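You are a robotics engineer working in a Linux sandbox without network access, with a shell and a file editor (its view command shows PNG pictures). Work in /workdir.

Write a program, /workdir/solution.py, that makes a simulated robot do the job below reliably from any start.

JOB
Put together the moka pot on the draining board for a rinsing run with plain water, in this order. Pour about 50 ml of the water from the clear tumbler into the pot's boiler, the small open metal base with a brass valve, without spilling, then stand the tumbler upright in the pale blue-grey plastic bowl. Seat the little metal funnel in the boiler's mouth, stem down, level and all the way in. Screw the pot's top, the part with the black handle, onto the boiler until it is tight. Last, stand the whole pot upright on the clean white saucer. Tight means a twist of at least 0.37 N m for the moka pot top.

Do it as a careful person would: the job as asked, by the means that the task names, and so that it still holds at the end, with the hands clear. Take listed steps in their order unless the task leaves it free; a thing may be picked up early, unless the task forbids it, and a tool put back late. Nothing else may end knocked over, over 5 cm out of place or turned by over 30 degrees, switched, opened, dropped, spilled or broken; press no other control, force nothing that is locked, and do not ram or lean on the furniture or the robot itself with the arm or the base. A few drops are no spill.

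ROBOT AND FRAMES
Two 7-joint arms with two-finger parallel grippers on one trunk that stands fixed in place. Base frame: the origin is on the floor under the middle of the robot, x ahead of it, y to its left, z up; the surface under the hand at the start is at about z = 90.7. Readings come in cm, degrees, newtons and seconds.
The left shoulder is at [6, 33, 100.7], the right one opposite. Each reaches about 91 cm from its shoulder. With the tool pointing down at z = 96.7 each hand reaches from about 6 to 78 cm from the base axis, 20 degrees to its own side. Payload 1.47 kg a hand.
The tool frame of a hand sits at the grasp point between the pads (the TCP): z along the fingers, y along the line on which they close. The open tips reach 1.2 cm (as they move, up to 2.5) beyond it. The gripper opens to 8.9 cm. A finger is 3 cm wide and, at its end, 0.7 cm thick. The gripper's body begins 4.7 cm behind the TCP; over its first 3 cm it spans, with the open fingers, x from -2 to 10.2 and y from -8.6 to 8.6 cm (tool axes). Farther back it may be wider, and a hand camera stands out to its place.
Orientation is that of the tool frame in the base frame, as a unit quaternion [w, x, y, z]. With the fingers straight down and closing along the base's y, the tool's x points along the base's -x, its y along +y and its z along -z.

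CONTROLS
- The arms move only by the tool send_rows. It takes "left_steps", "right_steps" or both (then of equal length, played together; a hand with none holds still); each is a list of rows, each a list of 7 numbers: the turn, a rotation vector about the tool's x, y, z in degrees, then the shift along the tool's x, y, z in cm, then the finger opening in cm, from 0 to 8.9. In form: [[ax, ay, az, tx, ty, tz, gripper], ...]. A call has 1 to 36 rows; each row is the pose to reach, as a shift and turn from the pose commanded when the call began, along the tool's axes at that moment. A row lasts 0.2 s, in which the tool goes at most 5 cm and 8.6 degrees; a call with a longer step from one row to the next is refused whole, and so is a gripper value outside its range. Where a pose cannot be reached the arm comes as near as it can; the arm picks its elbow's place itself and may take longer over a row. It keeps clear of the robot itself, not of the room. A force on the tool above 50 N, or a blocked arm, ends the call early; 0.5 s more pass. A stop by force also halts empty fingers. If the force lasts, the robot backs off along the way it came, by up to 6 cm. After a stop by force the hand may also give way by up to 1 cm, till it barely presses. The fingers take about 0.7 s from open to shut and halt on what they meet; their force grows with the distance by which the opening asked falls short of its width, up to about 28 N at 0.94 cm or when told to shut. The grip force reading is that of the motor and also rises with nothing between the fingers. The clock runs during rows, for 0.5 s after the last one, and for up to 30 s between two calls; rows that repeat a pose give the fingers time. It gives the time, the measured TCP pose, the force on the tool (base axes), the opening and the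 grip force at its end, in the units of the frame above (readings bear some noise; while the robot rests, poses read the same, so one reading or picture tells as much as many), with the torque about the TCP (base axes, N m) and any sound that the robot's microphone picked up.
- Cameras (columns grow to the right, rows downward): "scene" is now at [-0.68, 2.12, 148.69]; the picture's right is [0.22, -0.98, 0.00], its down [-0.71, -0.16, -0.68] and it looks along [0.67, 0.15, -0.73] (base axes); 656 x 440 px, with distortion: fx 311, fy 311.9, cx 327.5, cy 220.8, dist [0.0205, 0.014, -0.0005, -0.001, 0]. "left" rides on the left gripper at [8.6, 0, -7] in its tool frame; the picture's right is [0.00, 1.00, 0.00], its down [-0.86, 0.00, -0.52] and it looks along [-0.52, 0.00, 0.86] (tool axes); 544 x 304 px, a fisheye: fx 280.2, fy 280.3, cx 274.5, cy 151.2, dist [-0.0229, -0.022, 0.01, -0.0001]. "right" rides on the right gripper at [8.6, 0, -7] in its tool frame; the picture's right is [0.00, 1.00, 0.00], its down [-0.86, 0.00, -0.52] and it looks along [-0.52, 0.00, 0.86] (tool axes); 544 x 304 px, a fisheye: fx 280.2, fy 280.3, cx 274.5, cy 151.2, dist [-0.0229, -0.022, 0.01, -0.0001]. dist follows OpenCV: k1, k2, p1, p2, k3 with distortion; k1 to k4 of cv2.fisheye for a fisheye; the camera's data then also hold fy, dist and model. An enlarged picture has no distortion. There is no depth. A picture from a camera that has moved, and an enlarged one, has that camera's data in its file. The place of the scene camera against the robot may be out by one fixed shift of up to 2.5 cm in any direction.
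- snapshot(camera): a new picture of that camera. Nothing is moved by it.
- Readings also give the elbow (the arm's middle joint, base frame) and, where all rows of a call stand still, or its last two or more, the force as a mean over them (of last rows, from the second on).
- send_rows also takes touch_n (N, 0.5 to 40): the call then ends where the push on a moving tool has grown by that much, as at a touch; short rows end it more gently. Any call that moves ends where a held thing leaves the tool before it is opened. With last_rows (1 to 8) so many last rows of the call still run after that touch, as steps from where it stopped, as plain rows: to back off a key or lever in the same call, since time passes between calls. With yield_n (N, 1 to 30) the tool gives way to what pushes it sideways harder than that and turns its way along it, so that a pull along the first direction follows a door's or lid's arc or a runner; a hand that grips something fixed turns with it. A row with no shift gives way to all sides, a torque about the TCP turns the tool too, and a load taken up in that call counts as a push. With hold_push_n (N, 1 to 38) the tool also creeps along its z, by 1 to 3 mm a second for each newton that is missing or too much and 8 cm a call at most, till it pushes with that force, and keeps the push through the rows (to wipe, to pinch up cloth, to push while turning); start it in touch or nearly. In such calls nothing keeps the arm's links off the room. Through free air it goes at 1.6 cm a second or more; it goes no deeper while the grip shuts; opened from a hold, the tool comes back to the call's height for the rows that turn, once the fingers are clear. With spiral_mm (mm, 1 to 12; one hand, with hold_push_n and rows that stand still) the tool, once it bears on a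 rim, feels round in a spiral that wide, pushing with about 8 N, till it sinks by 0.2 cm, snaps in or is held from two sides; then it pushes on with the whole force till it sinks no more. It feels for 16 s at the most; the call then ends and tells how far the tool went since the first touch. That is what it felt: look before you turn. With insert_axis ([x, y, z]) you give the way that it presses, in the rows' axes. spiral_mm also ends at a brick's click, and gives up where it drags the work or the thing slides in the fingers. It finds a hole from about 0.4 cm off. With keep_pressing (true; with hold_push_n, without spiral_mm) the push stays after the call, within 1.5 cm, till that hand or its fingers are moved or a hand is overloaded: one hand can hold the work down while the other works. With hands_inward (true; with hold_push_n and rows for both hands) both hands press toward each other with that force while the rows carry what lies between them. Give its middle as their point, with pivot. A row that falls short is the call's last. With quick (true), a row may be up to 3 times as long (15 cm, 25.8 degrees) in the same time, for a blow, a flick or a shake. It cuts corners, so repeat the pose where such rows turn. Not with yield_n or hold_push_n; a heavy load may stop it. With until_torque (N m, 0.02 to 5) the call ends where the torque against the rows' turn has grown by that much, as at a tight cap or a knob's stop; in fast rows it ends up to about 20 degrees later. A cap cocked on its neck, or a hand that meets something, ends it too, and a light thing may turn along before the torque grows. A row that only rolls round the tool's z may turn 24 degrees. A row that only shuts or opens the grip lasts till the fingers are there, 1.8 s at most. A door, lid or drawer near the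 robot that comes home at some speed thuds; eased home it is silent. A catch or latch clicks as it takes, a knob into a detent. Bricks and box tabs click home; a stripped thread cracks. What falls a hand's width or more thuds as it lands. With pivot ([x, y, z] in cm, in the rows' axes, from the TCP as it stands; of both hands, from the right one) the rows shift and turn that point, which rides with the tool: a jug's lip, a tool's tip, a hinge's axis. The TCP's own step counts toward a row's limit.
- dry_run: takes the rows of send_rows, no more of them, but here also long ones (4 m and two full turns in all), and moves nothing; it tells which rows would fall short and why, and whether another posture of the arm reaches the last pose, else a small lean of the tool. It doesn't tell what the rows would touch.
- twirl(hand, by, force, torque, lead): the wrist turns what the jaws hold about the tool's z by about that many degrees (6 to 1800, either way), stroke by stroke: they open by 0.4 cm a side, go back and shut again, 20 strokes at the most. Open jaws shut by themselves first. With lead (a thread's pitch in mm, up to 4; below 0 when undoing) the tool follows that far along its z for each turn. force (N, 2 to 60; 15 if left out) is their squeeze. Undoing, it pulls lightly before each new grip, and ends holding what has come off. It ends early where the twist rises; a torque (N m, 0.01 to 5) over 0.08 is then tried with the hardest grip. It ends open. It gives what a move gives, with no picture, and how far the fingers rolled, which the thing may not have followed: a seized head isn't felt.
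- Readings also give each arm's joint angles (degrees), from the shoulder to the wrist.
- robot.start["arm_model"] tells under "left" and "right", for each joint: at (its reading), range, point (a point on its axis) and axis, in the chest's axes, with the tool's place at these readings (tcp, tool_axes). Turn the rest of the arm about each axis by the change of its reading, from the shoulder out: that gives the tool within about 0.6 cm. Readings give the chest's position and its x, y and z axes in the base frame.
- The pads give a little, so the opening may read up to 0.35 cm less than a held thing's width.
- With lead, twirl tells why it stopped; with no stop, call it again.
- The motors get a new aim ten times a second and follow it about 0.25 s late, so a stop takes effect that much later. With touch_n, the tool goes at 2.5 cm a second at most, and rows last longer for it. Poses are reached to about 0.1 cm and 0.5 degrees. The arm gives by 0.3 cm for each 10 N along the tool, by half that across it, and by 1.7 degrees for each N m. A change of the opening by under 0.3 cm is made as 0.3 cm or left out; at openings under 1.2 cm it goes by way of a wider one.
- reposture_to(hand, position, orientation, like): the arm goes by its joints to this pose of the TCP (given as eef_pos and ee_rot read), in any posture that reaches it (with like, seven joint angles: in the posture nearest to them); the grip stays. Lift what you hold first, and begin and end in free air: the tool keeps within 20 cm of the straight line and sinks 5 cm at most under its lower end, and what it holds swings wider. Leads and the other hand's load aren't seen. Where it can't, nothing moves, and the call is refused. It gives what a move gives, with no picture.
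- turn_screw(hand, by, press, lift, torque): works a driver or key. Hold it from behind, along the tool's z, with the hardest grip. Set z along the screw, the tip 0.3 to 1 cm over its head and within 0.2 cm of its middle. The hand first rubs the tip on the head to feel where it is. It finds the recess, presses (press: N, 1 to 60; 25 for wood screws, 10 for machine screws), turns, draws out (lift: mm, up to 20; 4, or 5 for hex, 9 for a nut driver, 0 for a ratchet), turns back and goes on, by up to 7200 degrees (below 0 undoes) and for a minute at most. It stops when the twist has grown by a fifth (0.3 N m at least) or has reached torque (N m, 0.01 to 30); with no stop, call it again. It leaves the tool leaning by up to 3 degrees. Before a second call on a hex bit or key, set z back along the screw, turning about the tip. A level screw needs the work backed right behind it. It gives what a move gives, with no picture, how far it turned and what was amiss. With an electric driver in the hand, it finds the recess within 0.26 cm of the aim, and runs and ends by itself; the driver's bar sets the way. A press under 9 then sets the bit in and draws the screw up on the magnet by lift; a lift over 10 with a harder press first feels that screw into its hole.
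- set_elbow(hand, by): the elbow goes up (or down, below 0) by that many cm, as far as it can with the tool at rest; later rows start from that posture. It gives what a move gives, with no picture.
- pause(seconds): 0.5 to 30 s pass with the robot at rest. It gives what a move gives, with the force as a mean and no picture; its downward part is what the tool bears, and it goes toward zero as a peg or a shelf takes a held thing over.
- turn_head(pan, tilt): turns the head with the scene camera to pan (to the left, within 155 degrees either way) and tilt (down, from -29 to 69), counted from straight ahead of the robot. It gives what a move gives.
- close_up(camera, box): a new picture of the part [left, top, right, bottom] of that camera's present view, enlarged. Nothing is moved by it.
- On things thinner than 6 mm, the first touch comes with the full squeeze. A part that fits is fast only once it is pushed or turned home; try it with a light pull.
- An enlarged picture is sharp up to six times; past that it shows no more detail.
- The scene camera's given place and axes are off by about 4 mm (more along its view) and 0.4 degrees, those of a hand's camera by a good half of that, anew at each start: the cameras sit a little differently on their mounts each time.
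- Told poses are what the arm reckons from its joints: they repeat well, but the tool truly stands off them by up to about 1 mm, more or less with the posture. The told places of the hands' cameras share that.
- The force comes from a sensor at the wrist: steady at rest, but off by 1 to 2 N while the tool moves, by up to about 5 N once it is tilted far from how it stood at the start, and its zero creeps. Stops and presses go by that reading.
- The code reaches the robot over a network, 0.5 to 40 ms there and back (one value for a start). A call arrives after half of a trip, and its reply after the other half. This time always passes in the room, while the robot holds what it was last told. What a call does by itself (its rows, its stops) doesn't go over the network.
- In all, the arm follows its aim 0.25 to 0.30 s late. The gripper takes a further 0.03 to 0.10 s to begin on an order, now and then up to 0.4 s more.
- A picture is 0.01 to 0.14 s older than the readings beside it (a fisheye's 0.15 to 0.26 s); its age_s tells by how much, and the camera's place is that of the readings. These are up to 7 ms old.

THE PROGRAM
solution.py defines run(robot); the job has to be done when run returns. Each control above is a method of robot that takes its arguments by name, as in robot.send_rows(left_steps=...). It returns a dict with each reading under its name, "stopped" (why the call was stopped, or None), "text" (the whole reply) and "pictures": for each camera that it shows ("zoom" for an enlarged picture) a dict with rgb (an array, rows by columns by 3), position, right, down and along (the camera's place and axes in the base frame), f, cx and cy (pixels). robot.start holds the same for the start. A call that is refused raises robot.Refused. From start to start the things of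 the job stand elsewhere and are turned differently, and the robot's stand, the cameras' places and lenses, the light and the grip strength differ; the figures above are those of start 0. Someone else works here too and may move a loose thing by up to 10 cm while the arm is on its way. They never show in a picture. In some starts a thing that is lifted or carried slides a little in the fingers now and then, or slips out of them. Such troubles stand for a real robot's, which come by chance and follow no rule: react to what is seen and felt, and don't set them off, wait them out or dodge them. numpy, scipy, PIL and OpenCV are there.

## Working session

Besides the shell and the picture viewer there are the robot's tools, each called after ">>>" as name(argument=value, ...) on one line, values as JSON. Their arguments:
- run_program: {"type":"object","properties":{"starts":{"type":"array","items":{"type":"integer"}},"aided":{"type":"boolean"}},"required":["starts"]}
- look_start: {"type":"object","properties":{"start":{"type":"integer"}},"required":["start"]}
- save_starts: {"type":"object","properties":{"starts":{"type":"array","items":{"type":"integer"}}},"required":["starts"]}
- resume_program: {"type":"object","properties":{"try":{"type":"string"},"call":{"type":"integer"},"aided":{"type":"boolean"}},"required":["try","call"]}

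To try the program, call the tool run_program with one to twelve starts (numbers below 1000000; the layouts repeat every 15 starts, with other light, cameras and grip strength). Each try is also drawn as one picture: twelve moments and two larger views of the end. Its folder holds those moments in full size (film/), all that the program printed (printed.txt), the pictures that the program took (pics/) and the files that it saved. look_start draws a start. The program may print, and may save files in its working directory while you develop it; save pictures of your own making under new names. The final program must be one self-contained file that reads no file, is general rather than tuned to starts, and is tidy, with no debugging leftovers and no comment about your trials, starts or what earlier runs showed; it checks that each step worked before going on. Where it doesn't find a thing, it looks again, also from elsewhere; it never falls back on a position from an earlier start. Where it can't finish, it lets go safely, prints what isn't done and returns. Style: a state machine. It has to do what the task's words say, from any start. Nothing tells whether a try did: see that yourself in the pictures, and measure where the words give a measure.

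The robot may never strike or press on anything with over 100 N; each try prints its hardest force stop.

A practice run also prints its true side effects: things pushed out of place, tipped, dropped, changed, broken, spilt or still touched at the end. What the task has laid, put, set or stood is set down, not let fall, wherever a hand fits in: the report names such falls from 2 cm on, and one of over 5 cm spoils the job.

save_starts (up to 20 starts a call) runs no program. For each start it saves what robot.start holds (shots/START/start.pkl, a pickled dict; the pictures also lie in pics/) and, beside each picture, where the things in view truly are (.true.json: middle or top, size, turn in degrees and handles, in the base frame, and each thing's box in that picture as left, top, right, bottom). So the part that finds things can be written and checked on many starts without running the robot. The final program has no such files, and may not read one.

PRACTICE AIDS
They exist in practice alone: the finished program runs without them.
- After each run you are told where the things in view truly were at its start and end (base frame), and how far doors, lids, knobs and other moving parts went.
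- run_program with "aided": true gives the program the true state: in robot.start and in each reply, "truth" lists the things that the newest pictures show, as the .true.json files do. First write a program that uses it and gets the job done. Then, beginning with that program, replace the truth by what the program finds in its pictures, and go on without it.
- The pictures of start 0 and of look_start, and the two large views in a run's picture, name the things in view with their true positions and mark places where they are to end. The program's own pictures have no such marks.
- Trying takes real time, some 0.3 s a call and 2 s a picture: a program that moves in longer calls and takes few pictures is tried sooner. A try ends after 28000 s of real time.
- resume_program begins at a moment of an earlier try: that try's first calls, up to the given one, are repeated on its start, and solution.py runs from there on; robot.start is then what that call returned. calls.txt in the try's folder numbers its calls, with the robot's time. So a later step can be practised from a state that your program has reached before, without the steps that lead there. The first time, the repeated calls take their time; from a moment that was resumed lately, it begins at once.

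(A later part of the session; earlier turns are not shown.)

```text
truly, at the start (base frame, cm): tumbler middle [61.0, 25.6, 95.0], turned 152.0 degrees; moka pot boiler middle [38.5, 7.7, 93.2], turned -93.0 degrees; suds bowl top [55.8, 9.9, 90.9], turned 84.0 degrees; moka pot funnel middle [36.6, -16.1, 93.2], turned 158.0 degrees; moka boiler top [38.6, 7.7, 90.9], turned -93.0 degrees; saucer middle [57.8, -29.6, 91.7], turned -25.0 degrees; moka pot lid middle [56.0, -5.5, 98.2], turned to -0.0 degrees (shut 0.0, open 110.0); moka pot top middle [56.0, -6.8, 94.0], turned -90.0 degrees; ninth curtain ring middle [23.2, 52.4, 83.8], slid to 0.0 (shut 0.0, open 34.8); eighth curtain ring middle [23.2, 58.4, 83.9], slid to -0.0 (shut 0.0, open 29.5); tenth curtain ring middle [23.2, 46.7, 83.8], slid to -0.0 (shut 0.0, open 39.7); seventh curtain ring middle [23.2, 63.6, 83.9], slid to -0.0 (shut 0.0, open 25.2); small plastic bowl middle [55.8, 9.9, 94.3], turned 84.0 degrees
truly, at the end (base frame, cm): tumbler middle [60.9, 25.7, 96.5], turned 151.0 degrees; moka pot boiler middle [38.5, 7.7, 93.2], turned -93.0 degrees; moka pot funnel middle [36.6, -16.1, 93.2], turned 158.0 degrees; moka boiler top [38.6, 7.7, 90.9], turned -93.0 degrees; saucer middle [57.8, -29.6, 91.7], turned -25.0 degrees; small plastic bowl middle [55.8, 9.9, 94.3], turned 84.0 degrees; moka pot lid middle [56.0, -5.5, 98.2], turned to -0.0 degrees (shut 0.0, open 110.0); moka pot top middle [56.0, -6.8, 94.0], turned -90.0 degrees; sink plug middle [43.0, 53.0, 73.3], turned -90.0 degrees; thirteenth curtain ring middle [23.2, 28.8, 83.7], slid to -0.0 (shut 0.0, open 55.2); dish soap bottle middle [90.4, 51.2, 102.4], turned -76.0 degrees; twelfth curtain ring middle [23.2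, 33.9, 83.7], slid to 0.0 (shut 0.0, open 50.9); eleventh curtain ring middle [23.2, 38.5, 83.7], slid to -0.0 (shut 0.0, open 47.1); worn scouring pad middle [57.2, -58.5, 92.6]; dish soap cap middle [90.4, 51.2, 113.2], turned -76.0 degrees; dishwasher power key middle [25.4, 15.8, 72.9], slid to -0.0 (shut 0.0, open 0.2)
truly, parts that move: moka pot lid turns from 0 (shut) to 110 (open) degrees: -0 at the start, -0 to -0 on the way, -0 at the end; ninth curtain ring slides from 0 (shut) to 348 (open) mm: 0 at the start, 0 to 0 on the way, 0 at the end; eighth curtain ring slides from 0 (shut) to 295 (open) mm: -0 at the start, -0 to -0 on the way, -0 at the end; tenth curtain ring slides from 0 (shut) to 397 (open) mm: -0 at the start, -0 to -0 on the way, -0 at the end; seventh curtain ring slides from 0 (shut) to 252 (open) mm: -0 at the start, -0 to -0 on the way, -0 at the end; eleventh curtain ring slides from 0 (shut) to 471 (open) mm: -0 at the start, -0 to -0 on the way, -0 at the end; twelfth curtain ring slides from 0 (shut) to 509 (open) mm: 0 at the start, 0 to 0 on the way, 0 at the end; thirteenth curtain ring slides from 0 (shut) to 552 (open) mm: -0 at the start, -0 to -0 on the way, -0 at the end
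Traceback (most recent call last):
  File "solution.py", line 1171, in run
    builtins.print(Job(robot).run())
                   ~~~~~~~~~~~~~~^^
  File "solution.py", line 1084, in run
    state = getattr(self, state)()
  File "solution.py", line 860, in take_tumbler
    self.full = self.water = self.eyes.water(arm)
                             ~~~~~~~~~~~~~~~^^^^^
  File "solution.py", line 1153, in water
    rep = s.snap(arm, 'water'); pic = Picture(rep['pictures'][arm.side]); pose = arm.pose
                                      ~~~~~~~^^^^^^^^^^^^^^^^^^^^^^^^^^^
  File "solution.py", line 309, in __init__
    self.rgb = cv2.GaussianBlur(np.asarray(data['rgb'], np.float32), (0, 0), 0.6 if self.bend else 1.0) + 8.0
                                                                                    ^^^^^^^^^
ValueError: The truth value of an array with more than one element is ambiguous. Use a.any() or a.all()

start 35: the program crashed; ended at 63 s after 48 calls; force stops 0; side effects: water glass is still touched; picture: runs/021_start35/film.png
truly, at the start (base frame, cm): tumbler middle [56.9, 40.2, 94.9], turned -109.0 degrees; moka pot boiler middle [42.5, 10.5, 93.3], turned -14.0 degrees; moka pot funnel middle [43.1, 0.9, 93.1], turned 27.0 degrees; moka boiler top [42.5, 10.6, 90.9], turned -14.0 degrees; saucer middle [57.8, -20.0, 91.7], turned -139.0 degrees; moka pot lid middle [58.2, -1.9, 98.3], turned to -0.0 degrees (shut 0.0, open 110.0); moka pot top middle [58.2, -3.2, 94.1], turned -90.0 degrees
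truly, at the end (base frame, cm): tumbler middle [56.9, 40.2, 96.5], turned -109.0 degrees; moka pot boiler middle [42.5, 10.5, 93.3], turned -14.0 degrees; moka pot funnel middle [43.1, 0.9, 93.1], turned 27.0 degrees; moka boiler top [42.5, 10.6, 90.9], turned -14.0 degrees; saucer middle [57.8, -20.0, 91.7], turned -139.0 degrees; small plastic bowl middle [68.7, 21.4, 94.2], turned 12.0 degrees; twelfth curtain ring middle [28.2, 43.9, 83.7], slid to 0.0 (shut 0.0, open 50.9); eleventh curtain ring middle [28.2, 48.5, 83.7], slid to -0.0 (shut 0.0, open 47.1); ninth curtain ring middle [28.2, 62.4, 83.8], slid to 0.0 (shut 0.0, open 34.8); dishwasher power key middle [30.4, 25.8, 72.9], slid to -0.0 (shut 0.0, open 0.2); eighth curtain ring middle [28.2, 68.4, 83.9], slid to -0.0 (shut 0.0, open 29.5); mug middle [61.5, -61.5, 96.7], turned -55.0 degrees; moka pot lid middle [58.2, -1.9, 98.3], turned to -0.0 degrees (shut 0.0, open 110.0); worn scouring pad middle [62.2, -48.5, 92.6]; seventh curtain ring middle [28.2, 73.6, 83.9], slid to -0.0 (shut 0.0, open 25.2); moka pot top middle [58.2, -3.2, 94.1], turned -90.0 degrees
truly, parts that move: moka pot lid turns from 0 (shut) to 110 (open) degrees: -0 at the start, -0 to -0 on the way, -0 at the end; eleventh curtain ring slides from 0 (shut) to 471 (open) mm: -0 at the start, -0 to -0 on the way, -0 at the end; twelfth curtain ring slides from 0 (shut) to 509 (open) mm: 0 at the start, 0 to 0 on the way, 0 at the end; tenth curtain ring slides from 0 (shut) to 397 (open) mm: -0 at the start, -0 to -0 on the way, -0 at the end; ninth curtain ring slides from 0 (shut) to 348 (open) mm: 0 at the start, 0 to 0 on the way, 0 at the end; eighth curtain ring slides from 0 (shut) to 295 (open) mm: -0 at the start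, -0 to -0 on the way, -0 at the end; dishwasher programme dial turns from 0 (shut) to 180 (open) degrees: 0 at the start, 0 to 0 on the way, 0 at the end; dishwasher power key slides from 0 (shut) to 2 (open) mm: -0 at the start, -0 to -0 on the way, -0 at the end
Traceback (most recent call last):
  File "solution.py", line 1171, in run
    builtins.print(Job(robot).run())
                   ~~~~~~~~~~~~~~^^
  File "solution.py", line 1084, in run
    state = getattr(self, state)()
  File "solution.py", line 860, in take_tumbler
    self.full = self.water = self.eyes.water(arm)
                             ~~~~~~~~~~~~~~~^^^^^
  File "solution.py", line 1153, in water
    rep = s.snap(arm, 'water'); pic = Picture(rep['pictures'][arm.side]); pose = arm.pose
                                      ~~~~~~~^^^^^^^^^^^^^^^^^^^^^^^^^^^
  File "solution.py", line 309, in __init__
    self.rgb = cv2.GaussianBlur(np.asarray(data['rgb'], np.float32), (0, 0), 0.6 if self.bend else 1.0) + 8.0
                                                                                    ^^^^^^^^^
ValueError: The truth value of an array with more than one element is ambiguous. Use a.any() or a.all()

start 36: the program crashed; ended at 64 s after 47 calls; force stops 0; side effects: water glass is still touched; picture: runs/021_start36/film.png
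truly, at the start (base frame, cm): tumbler middle [42.4, 22.0, 95.0], turned 158.0 degrees; moka pot boiler middle [51.1, 7.9, 93.2], turned 149.0 degrees; moka pot funnel middle [45.9, -4.1, 93.1], turned 173.0 degrees; moka boiler top [51.1, 7.9, 90.9], turned 149.0 degrees; saucer middle [45.6, -22.8, 91.7], turned -63.0 degrees; moka pot lid middle [61.0, -8.4, 98.3], turned to -0.0 degrees (shut 0.0, open 110.0); moka pot top middle [61.0, -9.7, 94.1], turned -90.0 degrees
truly, at the end (base frame, cm): tumbler middle [42.4, 21.9, 96.5], turned 157.0 degrees; moka pot boiler middle [51.1, 7.9, 93.2], turned 149.0 degrees; moka pot funnel middle [45.9, -4.1, 93.1], turned 173.0 degrees; moka boiler top [51.1, 7.9, 90.9], turned 149.0 degrees; saucer middle [45.6, -22.8, 91.7], turned -63.0 degrees; thirteenth curtain ring middle [28.2, 28.8, 83.7], slid to -0.0 (shut 0.0, open 55.2); twelfth curtain ring middle [28.2, 33.9, 83.7], slid to 0.0 (shut 0.0, open 50.9); eleventh curtain ring middle [28.2, 38.5, 83.7], slid to -0.0 (shut 0.0, open 47.1); dishwasher power key middle [30.4, 15.8, 72.9], slid to -0.0 (shut 0.0, open 0.2); tenth curtain ring middle [28.2, 46.7, 83.8], slid to -0.0 (shut 0.0, open 39.7); small plastic bowl middle [67.3, 8.3, 94.3], turned 150.0 degrees; ninth curtain ring middle [28.2, 52.4, 83.8], slid to 0.0 (shut 0.0, open 34.8); moka pot lid middle [61.0, -8.4, 98.3], turned to -0.0 degrees (shut 0.0, open 110.0); moka pot top middle [61.0, -9.7, 94.1], turned -90.0 degrees; eighth curtain ring middle [28.2, 58.4, 83.9], slid to -0.0 (shut 0.0, open 29.5); seventh curtain ring middle [28.2, 63.6, 83.9], slid to -0.0 (shut 0.0, open 25.2)
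truly, parts that move: moka pot lid turns from 0 (shut) to 110 (open) degrees: -0 at the start, -0 to -0 on the way, -0 at the end; tenth curtain ring slides from 0 (shut) to 397 (open) mm: -0 at the start, -0 to -0 on the way, -0 at the end; ninth curtain ring slides from 0 (shut) to 348 (open) mm: 0 at the start, 0 to 0 on the way, 0 at the end; eleventh curtain ring slides from 0 (shut) to 471 (open) mm: -0 at the start, -0 to -0 on the way, -0 at the end; eighth curtain ring slides from 0 (shut) to 295 (open) mm: -0 at the start, -0 to -0 on the way, -0 at the end; twelfth curtain ring slides from 0 (shut) to 509 (open) mm: 0 at the start, 0 to 0 on the way, 0 at the end; seventh curtain ring slides from 0 (shut) to 252 (open) mm: -0 at the start, -0 to -0 on the way, -0 at the end; sixth curtain ring slides from 0 (shut) to 199 (open) mm: 0 at the start, 0 to 0 on the way, 0 at the end
Traceback (most recent call last):
  File "solution.py", line 1171, in run
    builtins.print(Job(robot).run())
                   ~~~~~~~~~~~~~~^^
  File "solution.py", line 1084, in run
    state = getattr(self, state)()
  File "solution.py", line 860, in take_tumbler
    self.full = self.water = self.eyes.water(arm)
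                             ~~~~~~~~~~~~~~~^^^^^
  File "solution.py", line 1153, in water
    rep = s.snap(arm, 'water'); pic = Picture(rep['pictures'][arm.side]); pose = arm.pose
                                      ~~~~~~~^^^^^^^^^^^^^^^^^^^^^^^^^^^
  File "solution.py", line 309, in __init__
    self.rgb = cv2.GaussianBlur(np.asarray(data['rgb'], np.float32), (0, 0), 0.6 if self.bend else 1.0) + 8.0
                                                                                    ^^^^^^^^^
ValueError: The truth value of an array with more than one element is ambiguous. Use a.any() or a.all()

start 38: the program crashed; ended at 93 s after 76 calls; force stops 0; side effects: water glass is still touched; picture: runs/021_start38/film.png
truly, at the start (base frame, cm): tumbler middle [56.6, 11.5, 95.1], turned 128.0 degrees; moka pot boiler middle [41.1, 8.7, 93.3], turned 76.0 degrees; suds bowl top [61.1, 27.5, 90.8], turned -102.0 degrees; moka pot funnel middle [44.9, 21.5, 93.0], turned -56.0 degrees; moka boiler top [41.0, 8.7, 90.9], turned 76.0 degrees; saucer middle [42.2, -7.2, 91.6], turned 80.0 degrees; moka pot lid middle [56.0, -2.3, 98.3], turned to -0.0 degrees (shut 0.0, open 110.0); moka pot top middle [56.0, -3.6, 94.1], turned -90.0 degrees
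truly, at the end (base frame, cm): tumbler middle [59.1, 10.9, 96.6], turned 114.0 degrees; moka pot boiler middle [41.1, 8.7, 93.3], turned 76.0 degrees; moka boiler top [41.0, 8.7, 90.9], turned 76.0 degrees; saucer middle [42.2, -7.2, 91.6], turned 80.0 degrees; moka pot lid middle [56.0, -2.3, 98.3], turned to -0.0 degrees (shut 0.0, open 110.0); moka pot top middle [56.0, -3.6, 94.1], turned -90.0 degrees; small plastic bowl middle [61.1, 27.5, 94.2], turned -102.0 degrees; mesh basket middle [75.0, -16.3, 98.3], turned -90.0 degrees; dishwasher power key middle [25.4, 20.8, 72.9], slid to -0.0 (shut 0.0, open 0.2); worn scouring pad middle [57.2, -53.5, 92.6]; mug middle [56.5, -66.5, 96.7], turned -55.0 degrees; splatter screen middle [82.6, -14.1, 112.4], turned -90.0 degrees
truly, parts that move: moka pot lid turns from 0 (shut) to 110 (open) degrees: -0 at the start, -0 to -0 on the way, -0 at the end; eleventh curtain ring slides from 0 (shut) to 471 (open) mm: -0 at the start, -0 to -0 on the way, -0 at the end; twelfth curtain ring slides from 0 (shut) to 509 (open) mm: 0 at the start, 0 to 0 on the way, 0 at the end; ninth curtain ring slides from 0 (shut) to 348 (open) mm: 0 at the start, 0 to 0 on the way, 0 at the end; eighth curtain ring slides from 0 (shut) to 295 (open) mm: -0 at the start, -0 to -0 on the way, -0 at the end; seventh curtain ring slides from 0 (shut) to 252 (open) mm: -0 at the start, -0 to -0 on the way, -0 at the end; dishwasher power key slides from 0 (shut) to 2 (open) mm: -0 at the start, -0 to -0 on the way, -0 at the end
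Traceback (most recent call last):
  File "solution.py", line 1171, in run
    builtins.print(Job(robot).run())
                   ~~~~~~~~~~~~~~^^
  File "solution.py", line 1084, in run
    state = getattr(self, state)()
  File "solution.py", line 860, in take_tumbler
    self.full = self.water = self.eyes.water(arm)
                             ~~~~~~~~~~~~~~~^^^^^
  File "solution.py", line 1153, in water
    rep = s.snap(arm, 'water'); pic = Picture(rep['pictures'][arm.side]); pose = arm.pose
                                      ~~~~~~~^^^^^^^^^^^^^^^^^^^^^^^^^^^
  File "solution.py", line 309, in __init__
    self.rgb = cv2.GaussianBlur(np.asarray(data['rgb'], np.float32), (0, 0), 0.6 if self.bend else 1.0) + 8.0
                                                                                    ^^^^^^^^^
ValueError: The truth value of an array with more than one element is ambiguous. Use a.any() or a.all()

start 39: the program ran to its end; ended at 12 s after 11 calls; force stops 0; side effects: none; picture: runs/021_start39/film.png
truly, at the start (base frame, cm): tumbler middle [47.4, 27.8, 95.0], turned 103.0 degrees; moka pot boiler middle [60.9, 13.2, 93.2], turned 54.0 degrees; moka pot funnel middle [49.3, 9.6, 93.0], turned 178.0 degrees; moka boiler top [60.9, 13.2, 90.9], turned 54.0 degrees; saucer middle [68.0, -22.3, 91.7], turned -95.0 degrees; moka pot lid middle [66.0, 0.1, 98.2], turned to -0.0 degrees (shut 0.0, open 110.0); moka pot top middle [66.0, -1.2, 94.0], turned -90.0 degrees; thirteenth curtain ring middle [33.1, 33.8, 83.7], slid to -0.0 (shut 0.0, open 55.2); twelfth curtain ring middle [33.1, 38.9, 83.7], slid to 0.0 (shut 0.0, open 50.9)
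truly, at the end (base frame, cm): tumbler middle [47.4, 27.8, 95.0], turned 103.0 degrees; moka pot boiler middle [60.9, 13.2, 93.2], turned 54.0 degrees; suds bowl top [76.3, 27.8, 90.8], turned -12.0 degrees; moka pot funnel middle [49.3, 9.6, 93.0], turned 178.0 degrees; moka boiler top [60.9, 13.2, 90.9], turned 54.0 degrees; saucer middle [68.0, -22.3, 91.7], turned -95.0 degrees; moka pot lid middle [66.0, 0.1, 98.2], turned to -0.0 degrees (shut 0.0, open 110.0)
truly, parts that move: moka pot lid turns from 0 (shut) to 110 (open) degrees: -0 at the start, -0 to -0 on the way, -0 at the end; thirteenth curtain ring slides from 0 (shut) to 552 (open) mm: -0 at the start, -0 to -0 on the way, -0 at the end; twelfth curtain ring slides from 0 (shut) to 509 (open) mm: 0 at the start, 0 to 0 on the way, 0 at the end
('look_round', 'not found: top')

start 40: the program crashed; ended at 64 s after 47 calls; force stops 0; side effects: water glass is still touched; picture: runs/021_start40/film.png
truly, at the start (base frame, cm): tumbler middle [48.5, 17.0, 95.0], turned 75.0 degrees; moka pot boiler middle [38.5, 5.3, 93.3], turned 48.0 degrees; moka pot funnel middle [39.4, -14.8, 93.2], turned -138.0 degrees; moka boiler top [38.5, 5.3, 90.9], turned 48.0 degrees; saucer middle [48.8, -28.6, 91.7], turned 165.0 degrees; moka pot lid middle [50.7, -11.9, 98.3], turned to -0.0 degrees (shut 0.0, open 110.0); moka pot top middle [50.7, -13.2, 94.1], turned -90.0 degrees; thirteenth curtain ring middle [23.2, 28.8, 83.7], slid to -0.0 (shut 0.0, open 55.2); small plastic bowl middle [68.1, 9.3, 94.3], turned 164.0 degrees; twelfth curtain ring middle [23.2, 33.9, 83.7], slid to 0.0 (shut 0.0, open 50.9)
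truly, at the end (base frame, cm): tumbler middle [48.5, 17.0, 96.5], turned 75.0 degrees; moka pot boiler middle [38.5, 5.3, 93.3], turned 48.0 degrees; moka pot funnel middle [39.4, -14.8, 93.2], turned -138.0 degrees; moka boiler top [38.5, 5.3, 90.9], turned 48.0 degrees; saucer middle [48.8, -28.6, 91.7], turned 165.0 degrees; small plastic bowl middle [68.1, 9.3, 94.3], turned 164.0 degrees; moka pot lid middle [50.7, -11.9, 98.3], turned to -0.0 degrees (shut 0.0, open 110.0); moka pot top middle [50.7, -13.2, 94.1], turned -90.0 degrees; twelfth curtain ring middle [23.2, 33.9, 83.7], slid to 0.0 (shut 0.0, open 50.9); dishwasher power key middle [25.4, 15.8, 72.9], slid to -0.0 (shut 0.0, open 0.2); eleventh curtain ring middle [23.2, 38.5, 83.7], slid to -0.0 (shut 0.0, open 47.1); tenth curtain ring middle [23.2, 46.7, 83.8], slid to -0.0 (shut 0.0, open 39.7); worn scouring pad middle [57.2, -58.5, 92.6]; ninth curtain ring middle [23.2, 52.4, 83.8], slid to 0.0 (shut 0.0, open 34.8); mug middle [56.5, -71.5, 96.7], turned -55.0 degrees
truly, parts that move: moka pot lid turns from 0 (shut) to 110 (open) degrees: -0 at the start, -0 to -0 on the way, -0 at the end; thirteenth curtain ring slides from 0 (shut) to 552 (open) mm: -0 at the start, -0 to -0 on the way, -0 at the end; twelfth curtain ring slides from 0 (shut) to 509 (open) mm: 0 at the start, 0 to 0 on the way, 0 at the end; tenth curtain ring slides from 0 (shut) to 397 (open) mm: -0 at the start, -0 to -0 on the way, -0 at the end; ninth curtain ring slides from 0 (shut) to 348 (open) mm: 0 at the start, 0 to 0 on the way, 0 at the end; eleventh curtain ring slides from 0 (shut) to 471 (open) mm: -0 at the start, -0 to -0 on the way, -0 at the end; eighth curtain ring slides from 0 (shut) to 295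 (open) mm: -0 at the start, -0 to -0 on the way, -0 at the end; seventh curtain ring slides from 0 (shut) to 252 (open) mm: -0 at the start, -0 to -0 on the way, -0 at the end
Traceback (most recent call last):
  File "solution.py", line 1171, in run
    builtins.print(Job(robot).run())
                   ~~~~~~~~~~~~~~^^
  File "solution.py", line 1084, in run
    state = getattr(self, state)()
  File "solution.py", line 860, in take_tumbler
    self.full = self.water = self.eyes.water(arm)
                             ~~~~~~~~~~~~~~~^^^^^
  File "solution.py", line 1153, in water
    rep = s.snap(arm, 'water'); pic = Picture(rep['pictures'][arm.side]); pose = arm.pose
                                      ~~~~~~~^^^^^^^^^^^^^^^^^^^^^^^^^^^
  File "solution.py", line 309, in __init__
    self.rgb = cv2.GaussianBlur(np.asarray(data['rgb'], np.float32), (0, 0), 0.6 if self.bend else 1.0) + 8.0
                                                                                    ^^^^^^^^^
ValueError: The truth value of an array with more than one element is ambiguous. Use a.any() or a.all()

start 42: the program crashed; ended at 65 s after 47 calls; force stops 0; side effects: water glass is still touched; picture: runs/021_start42/film.png
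truly, at the start (base frame, cm): tumbler middle [42.2, 30.9, 95.0], turned -177.0 degrees; moka pot boiler middle [51.5, 8.3, 93.3], turned -118.0 degrees; moka pot funnel middle [49.4, -4.1, 93.1], turned -114.0 degrees; moka boiler top [51.6, 8.3, 90.9], turned -118.0 degrees; saucer middle [53.2, -25.6, 91.7], turned 41.0 degrees; moka pot lid middle [58.2, -6.9, 98.3], turned to -0.0 degrees (shut 0.0, open 110.0); moka pot top middle [58.2, -8.2, 94.1], turned -90.0 degrees
truly, at the end (base frame, cm): tumbler middle [42.2, 31.0, 96.4], turned -177.0 degrees; moka pot boiler middle [51.5, 8.3, 93.3], turned -118.0 degrees; moka pot funnel middle [49.4, -4.1, 93.1], turned -114.0 degrees; moka boiler top [51.6, 8.3, 90.9], turned -118.0 degrees; saucer middle [53.2, -25.6, 91.7], turned 41.0 degrees; thirteenth curtain ring middle [28.2, 33.8, 83.7], slid to -0.0 (shut 0.0, open 55.2); twelfth curtain ring middle [28.2, 38.9, 83.7], slid to 0.0 (shut 0.0, open 50.9); eleventh curtain ring middle [28.2, 43.5, 83.7], slid to -0.0 (shut 0.0, open 47.1); tenth curtain ring middle [28.2, 51.7, 83.8], slid to -0.0 (shut 0.0, open 39.7); dishwasher power key middle [30.4, 20.8, 72.9], slid to -0.0 (shut 0.0, open 0.2); small plastic bowl middle [69.5, 30.7, 94.1], turned -47.0 degrees; ninth curtain ring middle [28.2, 57.4, 83.8], slid to 0.0 (shut 0.0, open 34.8); dishwasher start key middle [30.4, 8.7, 73.5], slid to -0.0 (shut 0.0, open 0.2); eighth curtain ring middle [28.2, 63.4, 83.9], slid to -0.0 (shut 0.0, open 29.5); moka pot lid middle [58.2, -6.9, 98.3], turned to -0.0 degrees (shut 0.0, open 110.0); moka pot top middle [58.2, -8.2, 94.1], turned -90.0 degrees
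truly, parts that move: moka pot lid turns from 0 (shut) to 110 (open) degrees: -0 at the start, -0 to -0 on the way, -0 at the end; eleventh curtain ring slides from 0 (shut) to 471 (open) mm: -0 at the start, -0 to -0 on the way, -0 at the end; tenth curtain ring slides from 0 (shut) to 397 (open) mm: -0 at the start, -0 to -0 on the way, -0 at the end; twelfth curtain ring slides from 0 (shut) to 509 (open) mm: 0 at the start, 0 to 0 on the way, 0 at the end; ninth curtain ring slides from 0 (shut) to 348 (open) mm: 0 at the start, 0 to 0 on the way, 0 at the end; thirteenth curtain ring slides from 0 (shut) to 552 (open) mm: -0 at the start, -0 to -0 on the way, -0 at the end; eighth curtain ring slides from 0 (shut) to 295 (open) mm: -0 at the start, -0 to -0 on the way, -0 at the end; seventh curtain ring slides from 0 (shut) to 252 (open) mm: -0 at the start, -0 to -0 on the way, -0 at the end
Traceback (most recent call last):
  File "solution.py", line 1171, in run
    builtins.print(Job(robot).run())
                   ~~~~~~~~~~~~~~^^
  File "solution.py", line 1084, in run
    state = getattr(self, state)()
  File "solution.py", line 860, in take_tumbler
    self.full = self.water = self.eyes.water(arm)
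                             ~~~~~~~~~~~~~~~^^^^^
  File "solution.py", line 1153, in water
    rep = s.snap(arm, 'water'); pic = Picture(rep['pictures'][arm.side]); pose = arm.pose
                                      ~~~~~~~^^^^^^^^^^^^^^^^^^^^^^^^^^^
  File "solution.py", line 309, in __init__
    self.rgb = cv2.GaussianBlur(np.asarray(data['rgb'], np.float32), (0, 0), 0.6 if self.bend else 1.0) + 8.0
                                                                                    ^^^^^^^^^
ValueError: The truth value of an array with more than one element is ambiguous. Use a.any() or a.all()

start 43: the program crashed; ended at 64 s after 48 calls; force stops 0; side effects: water glass is still touched; picture: runs/021_start43/film.png
truly, at the start (base frame, cm): tumbler middle [46.6, 25.6, 95.0], turned -89.0 degrees; moka pot boiler middle [38.3, -4.6, 93.3], turned -10.0 degrees; suds bowl top [61.9, 26.2, 90.8], turned -30.0 degrees; moka pot funnel middle [56.7, -3.3, 93.1], turned -118.0 degrees; moka boiler top [38.3, -4.6, 91.0], turned -10.0 degrees; saucer middle [54.3, -30.9, 91.8], turned -6.0 degrees; moka pot lid middle [52.6, -11.9, 98.3], turned to -0.0 degrees (shut 0.0, open 110.0); small plastic bowl middle [61.9, 26.2, 94.1], turned -30.0 degrees; moka pot top middle [52.6, -13.2, 94.1], turned -90.0 degrees
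truly, at the end (base frame, cm): tumbler middle [46.5, 25.6, 96.5], turned -89.0 degrees; moka pot boiler middle [38.3, -4.6, 93.3], turned -10.0 degrees; moka pot funnel middle [56.7, -3.3, 93.1], turned -118.0 degrees; moka boiler top [38.3, -4.6, 91.0], turned -10.0 degrees; saucer middle [54.3, -30.9, 91.8], turned -6.0 degrees; small plastic bowl middle [61.9, 26.2, 94.1], turned -30.0 degrees; twelfth curtain ring middle [23.2, 33.9, 83.7], slid to 0.0 (shut 0.0, open 50.9); eleventh curtain ring middle [23.2, 38.5, 83.7], slid to -0.0 (shut 0.0, open 47.1); tenth curtain ring middle [23.2, 46.7, 83.8], slid to -0.0 (shut 0.0, open 39.7); dishwasher power key middle [25.4, 15.8, 72.9], slid to -0.0 (shut 0.0, open 0.2); sink plug middle [43.0, 53.0, 73.3], turned -90.0 degrees; ninth curtain ring middle [23.2, 52.4, 83.8], slid to 0.0 (shut 0.0, open 34.8); moka pot lid middle [52.6, -11.9, 98.3], turned to -0.0 degrees (shut 0.0, open 110.0); moka pot top middle [52.6, -13.2, 94.1], turned -90.0 degrees; eighth curtain ring middle [23.2, 58.4, 83.9], slid to -0.0 (shut 0.0, open 29.5); worn scouring pad middle [57.2, -58.5, 92.6]
truly, parts that move: moka pot lid turns from 0 (shut) to 110 (open) degrees: -0 at the start, -0 to -0 on the way, -0 at the end; tenth curtain ring slides from 0 (shut) to 397 (open) mm: -0 at the start, -0 to -0 on the way, -0 at the end; ninth curtain ring slides from 0 (shut) to 348 (open) mm: 0 at the start, 0 to 0 on the way, 0 at the end; eleventh curtain ring slides from 0 (shut) to 471 (open) mm: -0 at the start, -0 to -0 on the way, -0 at the end; eighth curtain ring slides from 0 (shut) to 295 (open) mm: -0 at the start, -0 to -0 on the way, -0 at the end; twelfth curtain ring slides from 0 (shut) to 509 (open) mm: 0 at the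 start, 0 to 0 on the way, 0 at the end; seventh curtain ring slides from 0 (shut) to 252 (open) mm: -0 at the start, -0 to -0 on the way, -0 at the end; dishwasher power key slides from 0 (shut) to 2 (open) mm: -0 at the start, -0 to -0 on the way, -0 at the end
Traceback (most recent call last):
  File "solution.py", line 1171, in run
    builtins.print(Job(robot).run())
                   ~~~~~~~~~~~~~~^^
  File "solution.py", line 1084, in run
    state = getattr(self, state)()
  File "solution.py", line 860, in take_tumbler
    self.full = self.water = self.eyes.water(arm)
                             ~~~~~~~~~~~~~~~^^^^^
  File "solution.py", line 1153, in water
    rep = s.snap(arm, 'water'); pic = Picture(rep['pictures'][arm.side]); pose = arm.pose
                                      ~~~~~~~^^^^^^^^^^^^^^^^^^^^^^^^^^^
  File "solution.py", line 309, in __init__
    self.rgb = cv2.GaussianBlur(np.asarray(data['rgb'], np.float32), (0, 0), 0.6 if self.bend else 1.0) + 8.0
                                                                                    ^^^^^^^^^
ValueError: The truth value of an array with more than one element is ambiguous. Use a.any() or a.all()

start 44: the program ran to its end; ended at 59 s after 46 calls; force stops 0; side effects: none; picture: runs/021_start44/film.png
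truly, at the start (base frame, cm): tumbler middle [45.7, 26.8, 95.0], turned -52.0 degrees; moka pot boiler middle [50.2, -14.3, 93.4], turned -88.0 degrees; moka pot funnel middle [53.0, 10.6, 93.0], turned -22.0 degrees; moka boiler top [50.3, -14.3, 91.0], turned -88.0 degrees; saucer middle [51.9, -29.6, 91.7], turned 126.0 degrees; moka pot lid middle [61.0, -6.6, 98.3], turned to -0.0 degrees (shut 0.0, open 110.0); moka pot top middle [61.0, -7.9, 94.0], turned -90.0 degrees
truly, at the end (base frame, cm): tumbler middle [45.7, 26.8, 95.0], turned -52.0 degrees; moka pot boiler middle [44.9, -12.3, 93.4], turned -89.0 degrees; moka pot funnel middle [53.0, 10.6, 93.0], turned -22.0 degrees; moka boiler top [45.0, -12.3, 91.0], turned -89.0 degrees; saucer middle [51.9, -29.6, 91.7], turned 126.0 degrees; moka pot lid middle [61.0, -6.6, 98.3], turned to -0.0 degrees (shut 0.0, open 110.0); moka pot top middle [61.0, -7.9, 94.0], turned -90.0 degrees; mesh basket middle [80.0, -20.6, 98.3], turned -90.0 degrees; dishwasher programme dial middle [29.7, -23.7, 72.9], turned to 0.0 degrees (shut 0.0, open 180.0); dishwasher start key middle [30.4, 3.7, 73.5], slid to -0.0 (shut 0.0, open 0.2); dishwasher power key middle [30.4, 15.8, 72.9], slid to -0.0 (shut 0.0, open 0.2)
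truly, parts that move: moka pot lid turns from 0 (shut) to 110 (open) degrees: -0 at the start, -0 to -0 on the way, -0 at the end; tenth curtain ring slides from 0 (shut) to 397 (open) mm: -0 at the start, -0 to -0 on the way, -0 at the end; ninth curtain ring slides from 0 (shut) to 348 (open) mm: 0 at the start, 0 to 0 on the way, 0 at the end; eleventh curtain ring slides from 0 (shut) to 471 (open) mm: -0 at the start, -0 to -0 on the way, -0 at the end; eighth curtain ring slides from 0 (shut) to 295 (open) mm: -0 at the start, -0 to -0 on the way, -0 at the end; twelfth curtain ring slides from 0 (shut) to 509 (open) mm: 0 at the start, 0 to 0 on the way, 0 at the end; seventh curtain ring slides from 0 (shut) to 252 (open) mm: -0 at the start, -0 to -0 on the way, -0 at the end; thirteenth curtain ring slides from 0 (shut) to 552 (open) mm: -0 at the start, -0 to -0 on the way, -0 at the end
('clear_way', 'the fingers met 4.3 cm, not the boiler')
```

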